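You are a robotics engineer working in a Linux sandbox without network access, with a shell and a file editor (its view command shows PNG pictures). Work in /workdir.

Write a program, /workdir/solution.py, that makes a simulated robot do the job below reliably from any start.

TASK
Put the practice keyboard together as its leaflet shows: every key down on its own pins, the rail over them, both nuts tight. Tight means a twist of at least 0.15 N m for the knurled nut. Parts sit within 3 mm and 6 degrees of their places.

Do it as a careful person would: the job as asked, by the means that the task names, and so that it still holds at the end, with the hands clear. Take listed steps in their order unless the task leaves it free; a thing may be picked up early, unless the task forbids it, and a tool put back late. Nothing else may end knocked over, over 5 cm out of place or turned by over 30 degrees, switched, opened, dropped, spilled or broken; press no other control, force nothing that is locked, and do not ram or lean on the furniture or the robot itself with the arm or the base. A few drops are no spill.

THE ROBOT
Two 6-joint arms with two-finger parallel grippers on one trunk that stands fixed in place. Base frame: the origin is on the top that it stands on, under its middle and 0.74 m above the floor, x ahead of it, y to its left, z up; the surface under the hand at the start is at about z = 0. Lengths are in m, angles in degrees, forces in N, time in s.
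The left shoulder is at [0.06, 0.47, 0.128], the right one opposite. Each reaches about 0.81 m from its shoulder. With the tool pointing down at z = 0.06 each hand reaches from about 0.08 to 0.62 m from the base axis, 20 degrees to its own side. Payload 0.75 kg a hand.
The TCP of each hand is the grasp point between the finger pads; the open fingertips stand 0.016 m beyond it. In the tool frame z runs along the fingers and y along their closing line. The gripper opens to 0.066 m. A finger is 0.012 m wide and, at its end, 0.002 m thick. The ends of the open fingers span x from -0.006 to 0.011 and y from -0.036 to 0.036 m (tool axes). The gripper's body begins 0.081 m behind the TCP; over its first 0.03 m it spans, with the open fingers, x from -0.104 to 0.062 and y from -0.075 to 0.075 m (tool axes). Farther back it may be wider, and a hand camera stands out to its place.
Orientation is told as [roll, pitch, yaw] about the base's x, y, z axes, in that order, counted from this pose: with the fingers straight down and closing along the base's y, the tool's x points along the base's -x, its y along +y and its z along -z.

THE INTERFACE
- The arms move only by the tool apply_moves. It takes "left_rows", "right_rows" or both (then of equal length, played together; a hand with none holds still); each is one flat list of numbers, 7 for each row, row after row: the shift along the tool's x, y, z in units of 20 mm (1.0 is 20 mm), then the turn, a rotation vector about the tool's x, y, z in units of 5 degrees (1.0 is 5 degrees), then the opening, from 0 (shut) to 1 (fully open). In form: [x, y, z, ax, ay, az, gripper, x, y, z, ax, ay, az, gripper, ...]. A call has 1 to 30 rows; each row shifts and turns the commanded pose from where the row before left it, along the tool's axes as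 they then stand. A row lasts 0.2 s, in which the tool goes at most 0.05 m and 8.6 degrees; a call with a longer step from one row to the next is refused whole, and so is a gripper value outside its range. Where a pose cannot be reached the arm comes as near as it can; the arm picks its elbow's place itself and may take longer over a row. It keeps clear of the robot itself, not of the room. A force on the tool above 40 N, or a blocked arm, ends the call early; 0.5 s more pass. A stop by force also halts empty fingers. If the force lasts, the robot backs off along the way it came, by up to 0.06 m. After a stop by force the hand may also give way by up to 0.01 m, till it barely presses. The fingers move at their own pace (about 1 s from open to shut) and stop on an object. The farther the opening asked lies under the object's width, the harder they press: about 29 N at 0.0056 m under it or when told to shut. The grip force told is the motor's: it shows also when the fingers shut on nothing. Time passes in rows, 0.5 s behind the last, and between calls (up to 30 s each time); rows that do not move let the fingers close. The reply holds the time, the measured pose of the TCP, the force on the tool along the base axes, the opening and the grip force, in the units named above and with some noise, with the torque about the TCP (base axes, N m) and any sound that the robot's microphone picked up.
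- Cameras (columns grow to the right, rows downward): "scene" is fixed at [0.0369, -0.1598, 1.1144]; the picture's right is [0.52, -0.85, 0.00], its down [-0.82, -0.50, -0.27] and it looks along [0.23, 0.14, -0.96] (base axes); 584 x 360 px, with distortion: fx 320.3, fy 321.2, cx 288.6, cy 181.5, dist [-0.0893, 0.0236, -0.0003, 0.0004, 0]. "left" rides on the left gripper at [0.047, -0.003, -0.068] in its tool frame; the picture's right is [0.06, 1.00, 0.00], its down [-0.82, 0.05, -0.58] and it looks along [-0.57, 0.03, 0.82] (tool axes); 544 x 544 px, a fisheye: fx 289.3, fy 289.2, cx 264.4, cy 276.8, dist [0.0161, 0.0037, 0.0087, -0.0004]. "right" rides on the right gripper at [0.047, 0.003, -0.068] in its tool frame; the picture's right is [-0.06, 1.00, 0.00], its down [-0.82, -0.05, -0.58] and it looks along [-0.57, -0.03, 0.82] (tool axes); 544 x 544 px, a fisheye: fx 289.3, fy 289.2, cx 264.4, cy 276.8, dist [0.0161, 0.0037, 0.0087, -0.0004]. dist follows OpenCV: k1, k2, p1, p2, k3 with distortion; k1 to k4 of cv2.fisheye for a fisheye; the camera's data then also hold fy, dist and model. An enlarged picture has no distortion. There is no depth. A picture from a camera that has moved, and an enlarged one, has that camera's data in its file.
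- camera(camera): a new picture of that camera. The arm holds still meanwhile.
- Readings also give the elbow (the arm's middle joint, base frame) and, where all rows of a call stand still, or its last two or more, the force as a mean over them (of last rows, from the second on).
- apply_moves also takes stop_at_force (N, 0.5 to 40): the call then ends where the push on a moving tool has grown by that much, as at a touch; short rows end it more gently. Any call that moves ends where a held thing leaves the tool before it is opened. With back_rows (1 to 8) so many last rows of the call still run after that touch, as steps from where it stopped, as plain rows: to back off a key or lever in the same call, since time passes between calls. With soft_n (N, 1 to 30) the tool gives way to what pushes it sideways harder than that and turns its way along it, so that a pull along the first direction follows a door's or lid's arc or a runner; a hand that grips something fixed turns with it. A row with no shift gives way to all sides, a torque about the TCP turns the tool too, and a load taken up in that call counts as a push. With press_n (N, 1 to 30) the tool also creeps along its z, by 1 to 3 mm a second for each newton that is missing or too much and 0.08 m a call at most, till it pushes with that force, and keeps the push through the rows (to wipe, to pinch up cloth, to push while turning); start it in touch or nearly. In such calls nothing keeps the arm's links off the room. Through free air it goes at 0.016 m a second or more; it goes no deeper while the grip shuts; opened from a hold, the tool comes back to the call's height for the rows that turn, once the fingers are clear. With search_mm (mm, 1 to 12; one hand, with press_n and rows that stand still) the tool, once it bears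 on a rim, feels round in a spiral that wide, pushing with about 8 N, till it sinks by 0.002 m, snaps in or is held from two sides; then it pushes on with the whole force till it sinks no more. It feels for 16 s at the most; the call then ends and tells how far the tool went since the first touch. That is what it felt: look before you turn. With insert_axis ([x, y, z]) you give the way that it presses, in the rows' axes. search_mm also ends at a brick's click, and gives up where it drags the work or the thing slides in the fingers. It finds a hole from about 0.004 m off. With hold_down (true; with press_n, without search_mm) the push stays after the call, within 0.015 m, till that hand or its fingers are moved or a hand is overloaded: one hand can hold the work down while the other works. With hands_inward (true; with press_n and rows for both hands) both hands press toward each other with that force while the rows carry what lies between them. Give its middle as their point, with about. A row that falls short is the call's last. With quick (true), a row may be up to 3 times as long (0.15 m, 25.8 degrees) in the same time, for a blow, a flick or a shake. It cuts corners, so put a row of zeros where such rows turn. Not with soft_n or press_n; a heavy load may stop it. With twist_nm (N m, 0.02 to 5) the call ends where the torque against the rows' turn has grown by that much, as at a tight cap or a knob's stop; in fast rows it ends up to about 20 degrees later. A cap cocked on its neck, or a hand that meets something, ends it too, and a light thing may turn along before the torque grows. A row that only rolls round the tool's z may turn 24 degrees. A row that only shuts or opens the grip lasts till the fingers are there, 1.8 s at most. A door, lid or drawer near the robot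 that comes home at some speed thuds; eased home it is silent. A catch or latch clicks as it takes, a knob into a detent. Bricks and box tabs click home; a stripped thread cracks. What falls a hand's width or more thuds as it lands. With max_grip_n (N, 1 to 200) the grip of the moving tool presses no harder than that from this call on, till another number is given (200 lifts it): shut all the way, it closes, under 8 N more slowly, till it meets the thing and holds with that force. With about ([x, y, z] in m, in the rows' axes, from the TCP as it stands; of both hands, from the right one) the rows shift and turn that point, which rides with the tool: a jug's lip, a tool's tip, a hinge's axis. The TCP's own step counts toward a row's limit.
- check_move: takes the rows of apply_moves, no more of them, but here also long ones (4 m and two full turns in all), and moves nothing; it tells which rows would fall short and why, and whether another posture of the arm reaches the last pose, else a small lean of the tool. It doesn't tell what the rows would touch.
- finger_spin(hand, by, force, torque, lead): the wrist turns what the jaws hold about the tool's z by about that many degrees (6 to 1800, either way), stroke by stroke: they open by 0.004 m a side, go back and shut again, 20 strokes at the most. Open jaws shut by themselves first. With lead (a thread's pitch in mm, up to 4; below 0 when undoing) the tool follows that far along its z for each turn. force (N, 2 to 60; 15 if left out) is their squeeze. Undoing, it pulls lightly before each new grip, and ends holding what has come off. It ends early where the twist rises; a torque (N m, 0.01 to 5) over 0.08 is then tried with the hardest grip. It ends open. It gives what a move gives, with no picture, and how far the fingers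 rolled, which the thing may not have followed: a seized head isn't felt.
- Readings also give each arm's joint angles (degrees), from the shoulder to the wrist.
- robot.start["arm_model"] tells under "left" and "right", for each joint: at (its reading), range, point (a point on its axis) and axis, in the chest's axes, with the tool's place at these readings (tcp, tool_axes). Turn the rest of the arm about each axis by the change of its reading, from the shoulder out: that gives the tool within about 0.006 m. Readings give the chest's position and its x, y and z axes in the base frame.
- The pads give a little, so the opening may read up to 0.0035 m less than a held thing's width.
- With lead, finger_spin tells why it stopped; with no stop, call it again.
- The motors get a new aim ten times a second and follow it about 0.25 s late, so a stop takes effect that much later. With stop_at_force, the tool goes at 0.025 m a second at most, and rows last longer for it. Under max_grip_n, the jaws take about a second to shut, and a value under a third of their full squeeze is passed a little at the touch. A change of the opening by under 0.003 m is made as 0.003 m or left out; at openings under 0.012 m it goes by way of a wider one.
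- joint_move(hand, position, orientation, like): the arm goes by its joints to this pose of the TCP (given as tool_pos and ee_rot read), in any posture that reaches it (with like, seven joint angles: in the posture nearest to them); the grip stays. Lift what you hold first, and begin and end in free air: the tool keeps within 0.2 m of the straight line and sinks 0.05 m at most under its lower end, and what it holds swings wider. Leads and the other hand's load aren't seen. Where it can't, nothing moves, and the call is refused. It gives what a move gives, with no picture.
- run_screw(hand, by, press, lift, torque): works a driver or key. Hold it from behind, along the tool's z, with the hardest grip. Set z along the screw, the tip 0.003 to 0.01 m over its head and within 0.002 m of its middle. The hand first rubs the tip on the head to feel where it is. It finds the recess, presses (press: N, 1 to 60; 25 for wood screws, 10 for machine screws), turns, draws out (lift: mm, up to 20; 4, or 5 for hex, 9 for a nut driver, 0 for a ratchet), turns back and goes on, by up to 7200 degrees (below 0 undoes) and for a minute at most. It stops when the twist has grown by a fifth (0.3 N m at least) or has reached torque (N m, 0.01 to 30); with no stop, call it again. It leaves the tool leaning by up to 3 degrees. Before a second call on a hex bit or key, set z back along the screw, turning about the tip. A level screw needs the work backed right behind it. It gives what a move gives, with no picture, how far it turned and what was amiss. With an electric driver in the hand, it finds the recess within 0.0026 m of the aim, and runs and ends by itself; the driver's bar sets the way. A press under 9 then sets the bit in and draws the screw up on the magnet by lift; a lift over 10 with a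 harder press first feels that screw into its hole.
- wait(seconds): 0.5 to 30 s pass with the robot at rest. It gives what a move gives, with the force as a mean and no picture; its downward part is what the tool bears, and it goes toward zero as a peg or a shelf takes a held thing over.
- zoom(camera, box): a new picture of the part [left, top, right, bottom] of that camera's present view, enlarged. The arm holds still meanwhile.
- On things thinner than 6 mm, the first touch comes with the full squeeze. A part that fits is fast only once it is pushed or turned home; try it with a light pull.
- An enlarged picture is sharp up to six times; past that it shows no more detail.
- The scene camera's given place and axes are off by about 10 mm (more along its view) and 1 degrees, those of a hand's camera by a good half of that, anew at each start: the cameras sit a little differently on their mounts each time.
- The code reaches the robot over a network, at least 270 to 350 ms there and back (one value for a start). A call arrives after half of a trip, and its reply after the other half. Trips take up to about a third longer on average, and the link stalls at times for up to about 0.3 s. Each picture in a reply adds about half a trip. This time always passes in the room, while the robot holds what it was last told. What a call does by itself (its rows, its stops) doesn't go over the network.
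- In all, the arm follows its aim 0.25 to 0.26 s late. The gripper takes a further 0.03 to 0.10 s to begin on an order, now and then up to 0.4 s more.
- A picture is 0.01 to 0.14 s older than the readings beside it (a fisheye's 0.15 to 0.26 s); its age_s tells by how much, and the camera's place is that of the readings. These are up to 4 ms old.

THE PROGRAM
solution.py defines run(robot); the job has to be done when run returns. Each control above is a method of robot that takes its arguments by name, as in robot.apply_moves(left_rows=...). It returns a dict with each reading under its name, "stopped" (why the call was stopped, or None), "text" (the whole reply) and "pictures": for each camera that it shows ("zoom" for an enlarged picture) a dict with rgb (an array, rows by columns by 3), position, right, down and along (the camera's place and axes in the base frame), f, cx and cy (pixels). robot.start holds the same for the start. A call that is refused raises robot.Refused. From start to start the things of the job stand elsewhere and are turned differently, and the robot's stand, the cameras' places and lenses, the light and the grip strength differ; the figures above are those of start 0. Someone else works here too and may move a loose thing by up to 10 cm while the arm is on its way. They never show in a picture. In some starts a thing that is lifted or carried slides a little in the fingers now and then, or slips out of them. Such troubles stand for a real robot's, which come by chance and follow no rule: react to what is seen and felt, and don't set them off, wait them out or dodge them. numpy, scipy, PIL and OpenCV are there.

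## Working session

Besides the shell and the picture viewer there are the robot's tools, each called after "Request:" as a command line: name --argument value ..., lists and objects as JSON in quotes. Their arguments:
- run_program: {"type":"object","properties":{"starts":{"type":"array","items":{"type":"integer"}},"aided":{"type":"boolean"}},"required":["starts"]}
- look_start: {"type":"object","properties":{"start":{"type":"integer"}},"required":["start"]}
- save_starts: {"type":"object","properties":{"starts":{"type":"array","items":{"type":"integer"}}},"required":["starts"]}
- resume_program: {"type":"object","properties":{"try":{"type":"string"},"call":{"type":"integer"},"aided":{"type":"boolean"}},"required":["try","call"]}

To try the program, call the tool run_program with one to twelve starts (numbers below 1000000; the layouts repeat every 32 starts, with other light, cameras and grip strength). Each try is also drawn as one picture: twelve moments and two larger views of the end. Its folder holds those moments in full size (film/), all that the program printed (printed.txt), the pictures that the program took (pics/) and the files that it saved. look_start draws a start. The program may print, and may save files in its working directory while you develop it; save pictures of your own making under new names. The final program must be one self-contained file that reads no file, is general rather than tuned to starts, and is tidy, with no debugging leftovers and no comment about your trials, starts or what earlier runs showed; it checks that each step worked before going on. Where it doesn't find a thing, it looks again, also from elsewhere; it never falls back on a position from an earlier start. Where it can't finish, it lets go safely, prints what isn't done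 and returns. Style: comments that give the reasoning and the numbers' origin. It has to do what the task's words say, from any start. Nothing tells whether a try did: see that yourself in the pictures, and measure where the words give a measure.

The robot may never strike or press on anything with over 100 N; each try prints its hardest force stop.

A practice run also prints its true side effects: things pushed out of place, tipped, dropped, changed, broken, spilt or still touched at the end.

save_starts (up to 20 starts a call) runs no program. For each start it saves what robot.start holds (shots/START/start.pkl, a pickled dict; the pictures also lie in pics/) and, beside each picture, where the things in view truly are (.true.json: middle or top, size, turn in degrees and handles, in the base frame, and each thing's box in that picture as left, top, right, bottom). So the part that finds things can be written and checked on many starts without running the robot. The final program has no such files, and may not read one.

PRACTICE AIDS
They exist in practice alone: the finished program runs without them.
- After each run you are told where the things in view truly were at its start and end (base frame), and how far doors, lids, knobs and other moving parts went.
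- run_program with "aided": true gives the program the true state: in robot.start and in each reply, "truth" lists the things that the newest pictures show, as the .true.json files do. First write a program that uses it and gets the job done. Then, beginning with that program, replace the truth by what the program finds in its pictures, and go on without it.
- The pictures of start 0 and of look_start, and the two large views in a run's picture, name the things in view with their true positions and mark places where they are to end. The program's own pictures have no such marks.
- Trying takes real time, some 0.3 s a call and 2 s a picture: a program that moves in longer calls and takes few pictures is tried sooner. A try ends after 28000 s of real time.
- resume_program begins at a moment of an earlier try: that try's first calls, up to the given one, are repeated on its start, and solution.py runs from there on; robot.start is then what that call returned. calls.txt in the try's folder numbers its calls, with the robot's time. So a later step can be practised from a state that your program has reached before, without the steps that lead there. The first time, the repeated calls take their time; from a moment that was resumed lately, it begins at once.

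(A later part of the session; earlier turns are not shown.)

Request:
run_program --starts '[32,34,36,38,43,50,55,60,61,33,42,62]' --aided true

```text
start 32: the program ran to its end; ended at 10 s after 3 calls; force stops 0; side effects: none; picture: runs/016_start32/film.png
truly, at the start (base frame, m): key bed middle [0.305, -0.025, 0.038], turned -99.0 degrees; red dot key middle [0.324, -0.293, 0.009], turned 94.0 degrees; sharp key middle [0.318, 0.201, 0.014], turned -89.0 degrees; orange dot key middle [0.319, 0.385, 0.009], turned -90.0 degrees; sharp key middle [0.268, -0.243, 0.014], turned -87.0 degrees; yellow dot key middle [0.308, 0.327, 0.009], turned -101.0 degrees; green dot key middle [0.299, -0.454, 0.009], turned -93.0 degrees; sharp key middle [0.354, -0.505, 0.014], turned 100.0 degrees; teal dot key middle [0.333, 0.15, 0.009], turned -87.0 degrees; sharp key middle [0.4, 0.461, 0.014], turned -106.0 degrees; blue dot key middle [0.32, -0.193, 0.009], turned -90.0 degrees; sharp key middle [0.354, -0.339, 0.014], turned -87.0 degrees; purple dot key middle [0.28, -0.387, 0.009], turned -84.0 degrees; pink dot key middle [0.292, 0.255, 0.009], turned -82.0 degrees; key stop rail middle [0.475, 0.265, 0.006], turned -90.0 degrees; knurled nut middle [0.571, -0.351, 0.007], turned 68.0 degrees
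truly, at the end (base frame, m): key bed middle [0.305, -0.025, 0.038], turned -99.0 degrees; red dot key middle [0.324, -0.293, 0.009], turned 94.0 degrees; sharp key middle [0.318, 0.201, 0.014], turned -89.0 degrees; orange dot key middle [0.319, 0.385, 0.009], turned -90.0 degrees; sharp key middle [0.268, -0.243, 0.014], turned -87.0 degrees; yellow dot key middle [0.308, 0.327, 0.009], turned -101.0 degrees; green dot key middle [0.299, -0.454, 0.009], turned -93.0 degrees; sharp key middle [0.354, -0.505, 0.014], turned 100.0 degrees; teal dot key middle [0.333, 0.15, 0.009], turned -87.0 degrees; sharp key middle [0.4, 0.461, 0.014], turned -106.0 degrees; blue dot key middle [0.32, -0.193, 0.009], turned -90.0 degrees; sharp key middle [0.354, -0.339, 0.014], turned -87.0 degrees; purple dot key middle [0.28, -0.387, 0.009], turned -84.0 degrees; pink dot key middle [0.292, 0.255, 0.009], turned -82.0 degrees; key stop rail middle [0.475, 0.265, 0.006], turned -90.0 degrees; knurled nut middle [0.571, -0.351, 0.007], turned 68.0 degrees
Traceback (most recent call last):
  File "solution.py", line 1533, in run
    try: _run(robot)
         ~~~~^^^^^^^
  File "solution.py", line 1481, in run
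    job.prepare()
    ~~~~~~~~~~~^^
  File "solution.py", line 976, in prepare
    views = self.survey(lanes)
  File "solution.py", line 970, in survey
    views.append(arm.look())
                 ~~~~~~~~^^
  File "solution.py", line 1504, in _look
    r=self.robot.camera(camera=self.side); self.width=1000*r[self.side+'_opening']; p=r['pictures'][self.side]; v=self.view(p)
                                                           ~^^^^^^^^^^^^^^^^^^^^^^
KeyError: 'left_opening'

cpu 0

start 34: the program ran to its end; ended at 7 s after 3 calls; force stops 0; side effects: none; picture: runs/016_start34/film.png
truly, at the start (base frame, m): key bed middle [0.317, -0.204, 0.038], turned -89.0 degrees; red dot key middle [0.314, -0.487, 0.009], turned -86.0 degrees; sharp key middle [0.339, -0.007, 0.014], turned -92.0 degrees; orange dot key middle [0.423, 0.245, 0.009], turned -112.0 degrees; sharp key middle [0.321, -0.415, 0.014], turned -84.0 degrees; yellow dot key middle [0.253, 0.089, 0.009], turned -86.0 degrees; green dot key middle [0.342, -0.645, 0.009], turned -91.0 degrees; sharp key middle [0.387, -0.697, 0.014], turned -83.0 degrees; teal dot key middle [0.317, -0.048, 0.009], turned -93.0 degrees; sharp key middle [0.461, 0.114, 0.014], turned -99.0 degrees; blue dot key middle [0.282, -0.372, 0.009], turned -90.0 degrees; sharp key middle [0.323, -0.533, 0.014], turned -93.0 degrees; purple dot key middle [0.256, -0.588, 0.009], turned -84.0 degrees; pink dot key middle [0.302, 0.034, 0.009], turned -91.0 degrees; key stop rail middle [0.571, 0.038, 0.006], turned 11.0 degrees; knurled nut middle [0.471, -0.554, 0.007], turned -155.0 degrees
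truly, at the end (base frame, m): key bed middle [0.317, -0.204, 0.038], turned -89.0 degrees; red dot key middle [0.314, -0.487, 0.009], turned -86.0 degrees; sharp key middle [0.339, -0.007, 0.014], turned -92.0 degrees; orange dot key middle [0.423, 0.245, 0.009], turned -112.0 degrees; sharp key middle [0.321, -0.415, 0.014], turned -84.0 degrees; yellow dot key middle [0.253, 0.089, 0.009], turned -86.0 degrees; green dot key middle [0.342, -0.645, 0.009], turned -91.0 degrees; sharp key middle [0.387, -0.697, 0.014], turned -83.0 degrees; teal dot key middle [0.317, -0.048, 0.009], turned -93.0 degrees; sharp key middle [0.461, 0.114, 0.014], turned -99.0 degrees; blue dot key middle [0.282, -0.372, 0.009], turned -90.0 degrees; sharp key middle [0.323, -0.533, 0.014], turned -93.0 degrees; purple dot key middle [0.256, -0.588, 0.009], turned -84.0 degrees; pink dot key middle [0.302, 0.034, 0.009], turned -91.0 degrees; key stop rail middle [0.571, 0.038, 0.006], turned 11.0 degrees; knurled nut middle [0.471, -0.554, 0.007], turned -155.0 degrees
Traceback (most recent call last):
  File "solution.py", line 1533, in run
    try: _run(robot)
         ~~~~^^^^^^^
  File "solution.py", line 1481, in run
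    job.prepare()
    ~~~~~~~~~~~^^
  File "solution.py", line 976, in prepare
    views = self.survey(lanes)
  File "solution.py", line 970, in survey
    views.append(arm.look())
                 ~~~~~~~~^^
  File "solution.py", line 1504, in _look
    r=self.robot.camera(camera=self.side); self.width=1000*r[self.side+'_opening']; p=r['pictures'][self.side]; v=self.view(p)
                                                           ~^^^^^^^^^^^^^^^^^^^^^^
KeyError: 'left_opening'

cpu 0

start 36: the program ran to its end; ended at 10 s after 3 calls; force stops 0; side effects: none; picture: runs/016_start36/film.png
truly, at the start (base frame, m): key bed middle [0.313, -0.02, 0.038], turned -92.0 degrees; red dot key middle [0.32, -0.278, 0.009], turned -90.0 degrees; sharp key middle [0.363, 0.197, 0.014], turned -90.0 degrees; orange dot key middle [0.344, 0.424, 0.009], turned 93.0 degrees; sharp key middle [0.331, -0.239, 0.014], turned -88.0 degrees; yellow dot key middle [0.311, 0.291, 0.009], turned -89.0 degrees; green dot key middle [0.33, -0.441, 0.009], turned -86.0 degrees; sharp key middle [0.36, -0.488, 0.014], turned -93.0 degrees; teal dot key middle [0.233, 0.156, 0.009], turned -88.0 degrees; sharp key middle [0.32, 0.343, 0.014], turned -94.0 degrees; blue dot key middle [0.274, -0.195, 0.009], turned -85.0 degrees; sharp key middle [0.39, -0.326, 0.014], turned -95.0 degrees; purple dot key middle [0.304, -0.384, 0.009], turned -97.0 degrees; pink dot key middle [0.295, 0.239, 0.009], turned -88.0 degrees; key stop rail middle [0.56, 0.31, 0.006], turned -134.0 degrees; knurled nut middle [0.479, -0.199, 0.007], turned 2.0 degrees
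truly, at the end (base frame, m): key bed middle [0.313, -0.02, 0.038], turned -92.0 degrees; red dot key middle [0.32, -0.278, 0.009], turned -90.0 degrees; sharp key middle [0.363, 0.197, 0.014], turned -90.0 degrees; orange dot key middle [0.344, 0.424, 0.009], turned 93.0 degrees; sharp key middle [0.331, -0.239, 0.014], turned -88.0 degrees; yellow dot key middle [0.311, 0.291, 0.009], turned -89.0 degrees; green dot key middle [0.33, -0.441, 0.009], turned -86.0 degrees; sharp key middle [0.36, -0.488, 0.014], turned -93.0 degrees; teal dot key middle [0.233, 0.156, 0.009], turned -88.0 degrees; sharp key middle [0.32, 0.343, 0.014], turned -94.0 degrees; blue dot key middle [0.274, -0.195, 0.009], turned -85.0 degrees; sharp key middle [0.39, -0.326, 0.014], turned -95.0 degrees; purple dot key middle [0.304, -0.384, 0.009], turned -97.0 degrees; pink dot key middle [0.295, 0.239, 0.009], turned -88.0 degrees; key stop rail middle [0.56, 0.31, 0.006], turned -134.0 degrees; knurled nut middle [0.479, -0.199, 0.007], turned 2.0 degrees
Traceback (most recent call last):
  File "solution.py", line 1533, in run
    try: _run(robot)
         ~~~~^^^^^^^
  File "solution.py", line 1481, in run
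    job.prepare()
    ~~~~~~~~~~~^^
  File "solution.py", line 976, in prepare
    views = self.survey(lanes)
  File "solution.py", line 970, in survey
    views.append(arm.look())
                 ~~~~~~~~^^
  File "solution.py", line 1504, in _look
    r=self.robot.camera(camera=self.side); self.width=1000*r[self.side+'_opening']; p=r['pictures'][self.side]; v=self.view(p)
                                                           ~^^^^^^^^^^^^^^^^^^^^^^
KeyError: 'left_opening'

cpu 0

start 38: the program ran to its end; ended at 7 s after 3 calls; force stops 0; side effects: none; picture: runs/016_start38/film.png
truly, at the start (base frame, m): key bed middle [0.302, -0.147, 0.038], turned -86.0 degrees; red dot key middle [0.272, -0.398, 0.009], turned -93.0 degrees; sharp key middle [0.266, 0.109, 0.014], turned -91.0 degrees; orange dot key middle [0.148, 0.296, 0.009], turned -50.0 degrees; sharp key middle [0.327, -0.358, 0.014], turned -90.0 degrees; yellow dot key middle [0.311, 0.19, 0.009], turned -92.0 degrees; green dot key middle [0.32, -0.54, 0.009], turned -90.0 degrees; sharp key middle [0.326, -0.595, 0.014], turned -86.0 degrees; teal dot key middle [0.31, 0.047, 0.009], turned 91.0 degrees; sharp key middle [0.373, 0.281, 0.014], turned -71.0 degrees; blue dot key middle [0.278, -0.304, 0.009], turned -89.0 degrees; sharp key middle [0.319, -0.437, 0.014], turned -89.0 degrees; purple dot key middle [0.291, -0.494, 0.009], turned -89.0 degrees; pink dot key middle [0.307, 0.147, 0.009], turned -90.0 degrees; key stop rail middle [0.557, 0.262, 0.006], turned -80.0 degrees; knurled nut middle [0.465, -0.178, 0.007], turned -65.0 degrees
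truly, at the end (base frame, m): key bed middle [0.302, -0.147, 0.038], turned -86.0 degrees; red dot key middle [0.272, -0.398, 0.009], turned -93.0 degrees; sharp key middle [0.266, 0.109, 0.014], turned -91.0 degrees; orange dot key middle [0.148, 0.296, 0.009], turned -50.0 degrees; sharp key middle [0.327, -0.358, 0.014], turned -90.0 degrees; yellow dot key middle [0.311, 0.19, 0.009], turned -92.0 degrees; green dot key middle [0.32, -0.54, 0.009], turned -90.0 degrees; sharp key middle [0.326, -0.595, 0.014], turned -86.0 degrees; teal dot key middle [0.31, 0.047, 0.009], turned 91.0 degrees; sharp key middle [0.373, 0.281, 0.014], turned -71.0 degrees; blue dot key middle [0.278, -0.304, 0.009], turned -89.0 degrees; sharp key middle [0.319, -0.437, 0.014], turned -89.0 degrees; purple dot key middle [0.291, -0.494, 0.009], turned -89.0 degrees; pink dot key middle [0.307, 0.147, 0.009], turned -90.0 degrees; key stop rail middle [0.557, 0.262, 0.006], turned -80.0 degrees; knurled nut middle [0.465, -0.178, 0.007], turned -65.0 degrees
Traceback (most recent call last):
  File "solution.py", line 1533, in run
    try: _run(robot)
         ~~~~^^^^^^^
  File "solution.py", line 1481, in run
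    job.prepare()
    ~~~~~~~~~~~^^
  File "solution.py", line 976, in prepare
    views = self.survey(lanes)
  File "solution.py", line 970, in survey
    views.append(arm.look())
                 ~~~~~~~~^^
  File "solution.py", line 1504, in _look
    r=self.robot.camera(camera=self.side); self.width=1000*r[self.side+'_opening']; p=r['pictures'][self.side]; v=self.view(p)
                                                           ~^^^^^^^^^^^^^^^^^^^^^^
KeyError: 'left_opening'

cpu 0

start 43: the program ran to its end; ended at 7 s after 3 calls; force stops 0; side effects: none; picture: runs/016_start43/film.png
truly, at the start (base frame, m): key bed middle [0.3, -0.233, 0.038], turned -3.0 degrees; red dot key middle [0.305, -0.488, 0.009], turned -86.0 degrees; sharp key middle [0.331, -0.01, 0.014], turned -92.0 degrees; orange dot key middle [0.292, 0.196, 0.009], turned 84.0 degrees; sharp key middle [0.345, -0.442, 0.014], turned -90.0 degrees; yellow dot key middle [0.3, 0.083, 0.009], turned -90.0 degrees; green dot key middle [0.254, -0.638, 0.009], turned -89.0 degrees; sharp key middle [0.378, -0.688, 0.014], turned -102.0 degrees; teal dot key middle [0.299, -0.053, 0.009], turned -88.0 degrees; sharp key middle [0.454, 0.143, 0.014], turned -92.0 degrees; blue dot key middle [0.324, -0.404, 0.009], turned -93.0 degrees; sharp key middle [0.328, -0.534, 0.014], turned -88.0 degrees; purple dot key middle [0.264, -0.578, 0.009], turned -94.0 degrees; pink dot key middle [0.281, 0.033, 0.009], turned 93.0 degrees; key stop rail middle [0.467, -0.031, 0.006], turned -90.0 degrees; knurled nut middle [0.478, -0.555, 0.007], turned -73.0 degrees
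truly, at the end (base frame, m): key bed middle [0.3, -0.233, 0.038], turned -3.0 degrees; red dot key middle [0.305, -0.488, 0.009], turned -86.0 degrees; sharp key middle [0.331, -0.01, 0.014], turned -92.0 degrees; orange dot key middle [0.292, 0.196, 0.009], turned 84.0 degrees; sharp key middle [0.345, -0.442, 0.014], turned -90.0 degrees; yellow dot key middle [0.3, 0.083, 0.009], turned -90.0 degrees; green dot key middle [0.254, -0.638, 0.009], turned -89.0 degrees; sharp key middle [0.378, -0.688, 0.014], turned -102.0 degrees; teal dot key middle [0.299, -0.053, 0.009], turned -88.0 degrees; sharp key middle [0.454, 0.143, 0.014], turned -92.0 degrees; blue dot key middle [0.324, -0.404, 0.009], turned -93.0 degrees; sharp key middle [0.328, -0.534, 0.014], turned -88.0 degrees; purple dot key middle [0.264, -0.578, 0.009], turned -94.0 degrees; pink dot key middle [0.281, 0.033, 0.009], turned 93.0 degrees; key stop rail middle [0.467, -0.031, 0.006], turned -90.0 degrees; knurled nut middle [0.478, -0.555, 0.007], turned -73.0 degrees
Traceback (most recent call last):
  File "solution.py", line 1533, in run
    try: _run(robot)
         ~~~~^^^^^^^
  File "solution.py", line 1481, in run
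    job.prepare()
    ~~~~~~~~~~~^^
  File "solution.py", line 976, in prepare
    views = self.survey(lanes)
  File "solution.py", line 970, in survey
    views.append(arm.look())
                 ~~~~~~~~^^
  File "solution.py", line 1504, in _look
    r=self.robot.camera(camera=self.side); self.width=1000*r[self.side+'_opening']; p=r['pictures'][self.side]; v=self.view(p)
                                                           ~^^^^^^^^^^^^^^^^^^^^^^
KeyError: 'left_opening'

cpu 0

start 50: the program ran to its end; ended at 10 s after 3 calls; force stops 0; side effects: none; picture: runs/016_start50/film.png
truly, at the start (base frame, m): key bed middle [0.286, -0.122, 0.038], turned -89.0 degrees; red dot key middle [0.311, -0.393, 0.009], turned -90.0 degrees; sharp key middle [0.272, 0.083, 0.014], turned -86.0 degrees; orange dot key middle [0.214, 0.337, 0.009], turned -73.0 degrees; sharp key middle [0.269, -0.337, 0.014], turned -96.0 degrees; yellow dot key middle [0.326, 0.222, 0.009], turned -97.0 degrees; green dot key middle [0.289, -0.535, 0.009], turned -89.0 degrees; sharp key middle [0.254, -0.587, 0.014], turned -77.0 degrees; teal dot key middle [0.298, 0.039, 0.009], turned -88.0 degrees; sharp key middle [0.603, 0.176, 0.014], turned 34.0 degrees; blue dot key middle [0.311, -0.288, 0.009], turned -90.0 degrees; sharp key middle [0.277, -0.465, 0.014], turned -62.0 degrees; purple dot key middle [0.522, -0.518, 0.009], turned 35.0 degrees; pink dot key middle [0.293, 0.148, 0.009], turned -79.0 degrees; key stop rail middle [0.477, 0.171, 0.006], turned -91.0 degrees; knurled nut middle [0.571, -0.387, 0.007], turned 102.0 degrees
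truly, at the end (base frame, m): key bed middle [0.286, -0.122, 0.038], turned -89.0 degrees; red dot key middle [0.311, -0.393, 0.009], turned -90.0 degrees; sharp key middle [0.272, 0.083, 0.014], turned -86.0 degrees; orange dot key middle [0.214, 0.337, 0.009], turned -73.0 degrees; sharp key middle [0.269, -0.337, 0.014], turned -96.0 degrees; yellow dot key middle [0.326, 0.222, 0.009], turned -97.0 degrees; green dot key middle [0.289, -0.535, 0.009], turned -89.0 degrees; sharp key middle [0.254, -0.587, 0.014], turned -77.0 degrees; teal dot key middle [0.298, 0.039, 0.009], turned -88.0 degrees; sharp key middle [0.603, 0.176, 0.014], turned 34.0 degrees; blue dot key middle [0.311, -0.288, 0.009], turned -90.0 degrees; sharp key middle [0.277, -0.465, 0.014], turned -62.0 degrees; purple dot key middle [0.522, -0.518, 0.009], turned 35.0 degrees; pink dot key middle [0.293, 0.148, 0.009], turned -79.0 degrees; key stop rail middle [0.477, 0.171, 0.006], turned -91.0 degrees; knurled nut middle [0.571, -0.387, 0.007], turned 102.0 degrees
Traceback (most recent call last):
  File "solution.py", line 1533, in run
    try: _run(robot)
         ~~~~^^^^^^^
  File "solution.py", line 1481, in run
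    job.prepare()
    ~~~~~~~~~~~^^
  File "solution.py", line 976, in prepare
    views = self.survey(lanes)
  File "solution.py", line 970, in survey
    views.append(arm.look())
                 ~~~~~~~~^^
  File "solution.py", line 1504, in _look
    r=self.robot.camera(camera=self.side); self.width=1000*r[self.side+'_opening']; p=r['pictures'][self.side]; v=self.view(p)
                                                           ~^^^^^^^^^^^^^^^^^^^^^^
KeyError: 'left_opening'

cpu 0

start 55: the program ran to its end; ended at 7 s after 3 calls; force stops 0; side effects: none; picture: runs/016_start55/film.png
truly, at the start (base frame, m): key bed middle [0.298, -0.128, 0.038], turned -99.0 degrees; red dot key middle [0.398, -0.389, 0.009], turned 85.0 degrees; sharp key middle [0.466, 0.008, 0.014], turned -1.0 degrees; orange dot key middle [0.101, 0.268, 0.009], turned -115.0 degrees; sharp key middle [0.371, -0.345, 0.014], turned -90.0 degrees; yellow dot key middle [0.25, 0.179, 0.009], turned -92.0 degrees; green dot key middle [0.352, -0.539, 0.009], turned -89.0 degrees; sharp key middle [0.33, -0.589, 0.014], turned -91.0 degrees; teal dot key middle [0.279, 0.074, 0.009], turned -85.0 degrees; sharp key middle [0.336, 0.287, 0.014], turned -115.0 degrees; blue dot key middle [0.298, -0.306, 0.009], turned -92.0 degrees; sharp key middle [0.332, -0.433, 0.014], turned -87.0 degrees; purple dot key middle [0.321, -0.486, 0.009], turned -95.0 degrees; pink dot key middle [0.344, 0.128, 0.009], turned -87.0 degrees; key stop rail middle [0.565, 0.233, 0.006], turned -98.0 degrees; knurled nut middle [0.471, -0.123, 0.007], turned -169.0 degrees
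truly, at the end (base frame, m): key bed middle [0.298, -0.128, 0.038], turned -99.0 degrees; red dot key middle [0.398, -0.389, 0.009], turned 85.0 degrees; sharp key middle [0.466, 0.008, 0.014], turned -1.0 degrees; orange dot key middle [0.101, 0.268, 0.009], turned -115.0 degrees; sharp key middle [0.371, -0.345, 0.014], turned -90.0 degrees; yellow dot key middle [0.25, 0.179, 0.009], turned -92.0 degrees; green dot key middle [0.352, -0.539, 0.009], turned -89.0 degrees; sharp key middle [0.33, -0.589, 0.014], turned -91.0 degrees; teal dot key middle [0.279, 0.074, 0.009], turned -85.0 degrees; sharp key middle [0.336, 0.287, 0.014], turned -115.0 degrees; blue dot key middle [0.298, -0.306, 0.009], turned -92.0 degrees; sharp key middle [0.332, -0.433, 0.014], turned -87.0 degrees; purple dot key middle [0.321, -0.486, 0.009], turned -95.0 degrees; pink dot key middle [0.344, 0.128, 0.009], turned -87.0 degrees; key stop rail middle [0.565, 0.233, 0.006], turned -98.0 degrees; knurled nut middle [0.471, -0.123, 0.007], turned -169.0 degrees
Traceback (most recent call last):
  File "solution.py", line 1533, in run
    try: _run(robot)
         ~~~~^^^^^^^
  File "solution.py", line 1481, in run
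    job.prepare()
    ~~~~~~~~~~~^^
  File "solution.py", line 976, in prepare
    views = self.survey(lanes)
  File "solution.py", line 970, in survey
    views.append(arm.look())
                 ~~~~~~~~^^
  File "solution.py", line 1504, in _look
    r=self.robot.camera(camera=self.side); self.width=1000*r[self.side+'_opening']; p=r['pictures'][self.side]; v=self.view(p)
                                                           ~^^^^^^^^^^^^^^^^^^^^^^
KeyError: 'left_opening'

cpu 0

start 60: the program ran to its end; ended at 9 s after 3 calls; force stops 0; side effects: none; picture: runs/016_start60/film.png
truly, at the start (base frame, m): key bed middle [0.323, -0.017, 0.038], turned -8.0 degrees; red dot key middle [0.272, -0.3, 0.009], turned -82.0 degrees; sharp key middle [0.336, 0.202, 0.014], turned -87.0 degrees; orange dot key middle [0.402, 0.455, 0.009], turned -98.0 degrees; sharp key middle [0.284, -0.245, 0.014], turned 86.0 degrees; yellow dot key middle [0.215, 0.3, 0.009], turned -90.0 degrees; green dot key middle [0.332, -0.435, 0.009], turned -92.0 degrees; sharp key middle [0.322, -0.476, 0.014], turned -88.0 degrees; teal dot key middle [0.306, 0.15, 0.009], turned -88.0 degrees; sharp key middle [0.333, 0.377, 0.014], turned -86.0 degrees; blue dot key middle [0.328, -0.195, 0.009], turned -95.0 degrees; sharp key middle [0.583, -0.354, 0.014], turned -174.0 degrees; purple dot key middle [0.288, -0.373, 0.009], turned -99.0 degrees; pink dot key middle [0.234, 0.248, 0.009], turned -95.0 degrees; key stop rail middle [0.468, 0.257, 0.006], turned -95.0 degrees; knurled nut middle [0.418, -0.253, 0.007], turned 28.0 degrees
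truly, at the end (base frame, m): key bed middle [0.323, -0.017, 0.038], turned -8.0 degrees; red dot key middle [0.272, -0.3, 0.009], turned -82.0 degrees; sharp key middle [0.336, 0.202, 0.014], turned -87.0 degrees; orange dot key middle [0.402, 0.455, 0.009], turned -98.0 degrees; sharp key middle [0.284, -0.245, 0.014], turned 86.0 degrees; yellow dot key middle [0.215, 0.3, 0.009], turned -90.0 degrees; green dot key middle [0.332, -0.435, 0.009], turned -92.0 degrees; sharp key middle [0.322, -0.476, 0.014], turned -88.0 degrees; teal dot key middle [0.306, 0.15, 0.009], turned -88.0 degrees; sharp key middle [0.333, 0.377, 0.014], turned -86.0 degrees; blue dot key middle [0.328, -0.195, 0.009], turned -95.0 degrees; sharp key middle [0.583, -0.354, 0.014], turned -174.0 degrees; purple dot key middle [0.288, -0.373, 0.009], turned -99.0 degrees; pink dot key middle [0.234, 0.248, 0.009], turned -95.0 degrees; key stop rail middle [0.468, 0.257, 0.006], turned -95.0 degrees; knurled nut middle [0.418, -0.253, 0.007], turned 28.0 degrees
Traceback (most recent call last):
  File "solution.py", line 1533, in run
    try: _run(robot)
         ~~~~^^^^^^^
  File "solution.py", line 1481, in run
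    job.prepare()
    ~~~~~~~~~~~^^
  File "solution.py", line 976, in prepare
    views = self.survey(lanes)
  File "solution.py", line 970, in survey
    views.append(arm.look())
                 ~~~~~~~~^^
  File "solution.py", line 1504, in _look
    r=self.robot.camera(camera=self.side); self.width=1000*r[self.side+'_opening']; p=r['pictures'][self.side]; v=self.view(p)
                                                           ~^^^^^^^^^^^^^^^^^^^^^^
KeyError: 'left_opening'

cpu 1

start 61: the program ran to its end; ended at 9 s after 3 calls; force stops 0; side effects: none; picture: runs/016_start61/film.png
truly, at the start (base frame, m): key bed middle [0.247, -0.041, 0.038], turned 89.0 degrees; red dot key middle [0.22, -0.237, 0.009], turned -88.0 degrees; sharp key middle [0.35, 0.198, 0.014], turned -89.0 degrees; orange dot key middle [0.331, 0.433, 0.009], turned -116.0 degrees; sharp key middle [0.577, -0.378, 0.014], turned 72.0 degrees; yellow dot key middle [0.468, -0.015, 0.009], turned 1.0 degrees; green dot key middle [0.309, -0.445, 0.009], turned 91.0 degrees; sharp key middle [0.342, -0.487, 0.014], turned -87.0 degrees; teal dot key middle [0.318, 0.145, 0.009], turned -83.0 degrees; sharp key middle [0.279, 0.336, 0.014], turned -79.0 degrees; blue dot key middle [0.339, -0.192, 0.009], turned -90.0 degrees; sharp key middle [0.221, -0.322, 0.014], turned -80.0 degrees; purple dot key middle [0.294, -0.386, 0.009], turned -80.0 degrees; pink dot key middle [0.302, 0.252, 0.009], turned -95.0 degrees; key stop rail middle [0.482, 0.226, 0.006], turned -87.0 degrees; knurled nut middle [0.415, -0.118, 0.007], turned -21.0 degrees
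truly, at the end (base frame, m): key bed middle [0.247, -0.041, 0.038], turned 89.0 degrees; red dot key middle [0.22, -0.237, 0.009], turned -88.0 degrees; sharp key middle [0.35, 0.198, 0.014], turned -89.0 degrees; orange dot key middle [0.331, 0.433, 0.009], turned -116.0 degrees; sharp key middle [0.577, -0.378, 0.014], turned 72.0 degrees; yellow dot key middle [0.468, -0.015, 0.009], turned 1.0 degrees; green dot key middle [0.309, -0.445, 0.009], turned 91.0 degrees; sharp key middle [0.342, -0.487, 0.014], turned -87.0 degrees; teal dot key middle [0.318, 0.145, 0.009], turned -83.0 degrees; sharp key middle [0.279, 0.336, 0.014], turned -79.0 degrees; blue dot key middle [0.339, -0.192, 0.009], turned -90.0 degrees; sharp key middle [0.221, -0.322, 0.014], turned -80.0 degrees; purple dot key middle [0.294, -0.386, 0.009], turned -80.0 degrees; pink dot key middle [0.302, 0.252, 0.009], turned -95.0 degrees; key stop rail middle [0.482, 0.226, 0.006], turned -87.0 degrees; knurled nut middle [0.415, -0.118, 0.007], turned -21.0 degrees
Traceback (most recent call last):
  File "solution.py", line 1533, in run
    try: _run(robot)
         ~~~~^^^^^^^
  File "solution.py", line 1481, in run
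    job.prepare()
    ~~~~~~~~~~~^^
  File "solution.py", line 976, in prepare
    views = self.survey(lanes)
  File "solution.py", line 970, in survey
    views.append(arm.look())
                 ~~~~~~~~^^
  File "solution.py", line 1504, in _look
    r=self.robot.camera(camera=self.side); self.width=1000*r[self.side+'_opening']; p=r['pictures'][self.side]; v=self.view(p)
                                                           ~^^^^^^^^^^^^^^^^^^^^^^
KeyError: 'left_opening'

cpu 0

start 33: the program ran to its end; ended at 9 s after 3 calls; force stops 0; side effects: none; picture: runs/016_start33/film.png
truly, at the start (base frame, m): key bed middle [0.243, -0.01, 0.038], turned -179.0 degrees; red dot key middle [0.301, -0.297, 0.009], turned -86.0 degrees; sharp key middle [0.304, 0.205, 0.014], turned -84.0 degrees; orange dot key middle [0.284, 0.391, 0.009], turned -85.0 degrees; sharp key middle [0.35, -0.217, 0.014], turned -87.0 degrees; yellow dot key middle [0.3, 0.473, 0.009], turned 85.0 degrees; green dot key middle [0.299, -0.456, 0.009], turned -91.0 degrees; sharp key middle [0.441, -0.514, 0.014], turned 94.0 degrees; teal dot key middle [0.32, 0.143, 0.009], turned -90.0 degrees; sharp key middle [0.346, 0.325, 0.014], turned -72.0 degrees; blue dot key middle [0.304, -0.167, 0.009], turned -94.0 degrees; sharp key middle [0.469, -0.255, 0.014], turned 1.0 degrees; purple dot key middle [0.411, -0.395, 0.009], turned -91.0 degrees; pink dot key middle [0.241, 0.26, 0.009], turned -86.0 degrees; key stop rail middle [0.453, 0.303, 0.006], turned -89.0 degrees; knurled nut middle [0.468, -0.041, 0.007], turned -78.0 degrees
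truly, at the end (base frame, m): key bed middle [0.243, -0.01, 0.038], turned -179.0 degrees; red dot key middle [0.301, -0.297, 0.009], turned -86.0 degrees; sharp key middle [0.304, 0.205, 0.014], turned -84.0 degrees; orange dot key middle [0.284, 0.391, 0.009], turned -85.0 degrees; sharp key middle [0.35, -0.217, 0.014], turned -87.0 degrees; yellow dot key middle [0.3, 0.473, 0.009], turned 85.0 degrees; green dot key middle [0.299, -0.456, 0.009], turned -91.0 degrees; sharp key middle [0.441, -0.514, 0.014], turned 94.0 degrees; teal dot key middle [0.32, 0.143, 0.009], turned -90.0 degrees; sharp key middle [0.346, 0.325, 0.014], turned -72.0 degrees; blue dot key middle [0.304, -0.167, 0.009], turned -94.0 degrees; sharp key middle [0.469, -0.255, 0.014], turned 1.0 degrees; purple dot key middle [0.411, -0.395, 0.009], turned -91.0 degrees; pink dot key middle [0.241, 0.26, 0.009], turned -86.0 degrees; key stop rail middle [0.453, 0.303, 0.006], turned -89.0 degrees; knurled nut middle [0.468, -0.041, 0.007], turned -78.0 degrees
Traceback (most recent call last):
  File "solution.py", line 1533, in run
    try: _run(robot)
         ~~~~^^^^^^^
  File "solution.py", line 1481, in run
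    job.prepare()
    ~~~~~~~~~~~^^
  File "solution.py", line 976, in prepare
    views = self.survey(lanes)
  File "solution.py", line 970, in survey
    views.append(arm.look())
                 ~~~~~~~~^^
  File "solution.py", line 1504, in _look
    r=self.robot.camera(camera=self.side); self.width=1000*r[self.side+'_opening']; p=r['pictures'][self.side]; v=self.view(p)
                                                           ~^^^^^^^^^^^^^^^^^^^^^^
KeyError: 'left_opening'

cpu 0

start 42: the program ran to its end; ended at 10 s after 3 calls; force stops 0; side effects: none; picture: runs/016_start42/film.png
truly, at the start (base frame, m): key bed middle [0.272, -0.031, 0.038], turned -177.0 degrees; red dot key middle [0.319, -0.303, 0.009], turned -96.0 degrees; sharp key middle [0.375, 0.185, 0.014], turned -82.0 degrees; orange dot key middle [0.378, 0.459, 0.009], turned -93.0 degrees; sharp key middle [0.291, -0.255, 0.014], turned -89.0 degrees; yellow dot key middle [0.285, 0.274, 0.009], turned -92.0 degrees; green dot key middle [0.292, -0.432, 0.009], turned -91.0 degrees; sharp key middle [0.321, -0.487, 0.014], turned -95.0 degrees; teal dot key middle [0.364, 0.137, 0.009], turned -91.0 degrees; sharp key middle [0.542, 0.379, 0.014], turned -172.0 degrees; blue dot key middle [0.295, -0.2, 0.009], turned -94.0 degrees; sharp key middle [0.562, -0.422, 0.014], turned -166.0 degrees; purple dot key middle [0.295, -0.378, 0.009], turned 83.0 degrees; pink dot key middle [0.303, 0.233, 0.009], turned -90.0 degrees; key stop rail middle [0.355, 0.387, 0.006], turned -5.0 degrees; knurled nut middle [0.589, -0.255, 0.007], turned -148.0 degrees
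truly, at the end (base frame, m): key bed middle [0.272, -0.031, 0.038], turned -177.0 degrees; red dot key middle [0.319, -0.303, 0.009], turned -96.0 degrees; sharp key middle [0.375, 0.185, 0.014], turned -82.0 degrees; orange dot key middle [0.378, 0.459, 0.009], turned -93.0 degrees; sharp key middle [0.291, -0.255, 0.014], turned -89.0 degrees; yellow dot key middle [0.285, 0.274, 0.009], turned -92.0 degrees; green dot key middle [0.292, -0.432, 0.009], turned -91.0 degrees; sharp key middle [0.321, -0.487, 0.014], turned -95.0 degrees; teal dot key middle [0.364, 0.137, 0.009], turned -91.0 degrees; sharp key middle [0.542, 0.379, 0.014], turned -172.0 degrees; blue dot key middle [0.295, -0.2, 0.009], turned -94.0 degrees; sharp key middle [0.562, -0.422, 0.014], turned -166.0 degrees; purple dot key middle [0.295, -0.378, 0.009], turned 83.0 degrees; pink dot key middle [0.303, 0.233, 0.009], turned -90.0 degrees; key stop rail middle [0.355, 0.387, 0.006], turned -5.0 degrees; knurled nut middle [0.461, -0.225, 0.007], turned -25.0 degrees
Traceback (most recent call last):
  File "solution.py", line 1533, in run
    try: _run(robot)
         ~~~~^^^^^^^
  File "solution.py", line 1481, in run
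    job.prepare()
    ~~~~~~~~~~~^^
  File "solution.py", line 976, in prepare
    views = self.survey(lanes)
  File "solution.py", line 970, in survey
    views.append(arm.look())
                 ~~~~~~~~^^
  File "solution.py", line 1504, in _look
    r=self.robot.camera(camera=self.side); self.width=1000*r[self.side+'_opening']; p=r['pictures'][self.side]; v=self.view(p)
                                                           ~^^^^^^^^^^^^^^^^^^^^^^
KeyError: 'left_opening'

cpu 0

start 62: the program ran to its end; ended at 7 s after 3 calls; force stops 0; side effects: none; picture: runs/016_start62/film.png
truly, at the start (base frame, m): key bed middle [0.335, -0.224, 0.038], turned -89.0 degrees; red dot key middle [0.338, -0.479, 0.009], turned -91.0 degrees; sharp key middle [0.345, -0.008, 0.014], turned -90.0 degrees; orange dot key middle [0.451, 0.22, 0.009], turned -96.0 degrees; sharp key middle [0.323, -0.439, 0.014], turned -89.0 degrees; yellow dot key middle [0.31, 0.076, 0.009], turned -91.0 degrees; green dot key middle [0.249, -0.628, 0.009], turned -88.0 degrees; sharp key middle [0.318, -0.692, 0.014], turned 91.0 degrees; teal dot key middle [0.3, -0.05, 0.009], turned -94.0 degrees; sharp key middle [0.307, 0.149, 0.014], turned -93.0 degrees; blue dot key middle [0.29, -0.389, 0.009], turned -82.0 degrees; sharp key middle [0.346, -0.538, 0.014], turned -88.0 degrees; purple dot key middle [0.248, -0.58, 0.009], turned -90.0 degrees; pink dot key middle [0.305, 0.03, 0.009], turned -88.0 degrees; key stop rail middle [0.587, 0.076, 0.006], turned -166.0 degrees; knurled nut middle [0.542, -0.578, 0.007], turned 76.0 degrees
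truly, at the end (base frame, m): key bed middle [0.335, -0.224, 0.038], turned -89.0 degrees; red dot key middle [0.338, -0.479, 0.009], turned -91.0 degrees; sharp key middle [0.345, -0.008, 0.014], turned -90.0 degrees; orange dot key middle [0.451, 0.22, 0.009], turned -96.0 degrees; sharp key middle [0.323, -0.439, 0.014], turned -89.0 degrees; yellow dot key middle [0.31, 0.076, 0.009], turned -91.0 degrees; green dot key middle [0.249, -0.628, 0.009], turned -88.0 degrees; sharp key middle [0.318, -0.692, 0.014], turned 91.0 degrees; teal dot key middle [0.3, -0.05, 0.009], turned -94.0 degrees; sharp key middle [0.307, 0.149, 0.014], turned -93.0 degrees; blue dot key middle [0.29, -0.389, 0.009], turned -82.0 degrees; sharp key middle [0.346, -0.538, 0.014], turned -88.0 degrees; purple dot key middle [0.248, -0.58, 0.009], turned -90.0 degrees; pink dot key middle [0.305, 0.03, 0.009], turned -88.0 degrees; key stop rail middle [0.587, 0.076, 0.006], turned -166.0 degrees; knurled nut middle [0.542, -0.578, 0.007], turned 76.0 degrees
Traceback (most recent call last):
  File "solution.py", line 1533, in run
    try: _run(robot)
         ~~~~^^^^^^^
  File "solution.py", line 1481, in run
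    job.prepare()
    ~~~~~~~~~~~^^
  File "solution.py", line 976, in prepare
    views = self.survey(lanes)
  File "solution.py", line 970, in survey
    views.append(arm.look())
                 ~~~~~~~~^^
  File "solution.py", line 1504, in _look
    r=self.robot.camera(camera=self.side); self.width=1000*r[self.side+'_opening']; p=r['pictures'][self.side]; v=self.view(p)
                                                           ~^^^^^^^^^^^^^^^^^^^^^^
KeyError: 'left_opening'

cpu 0
```

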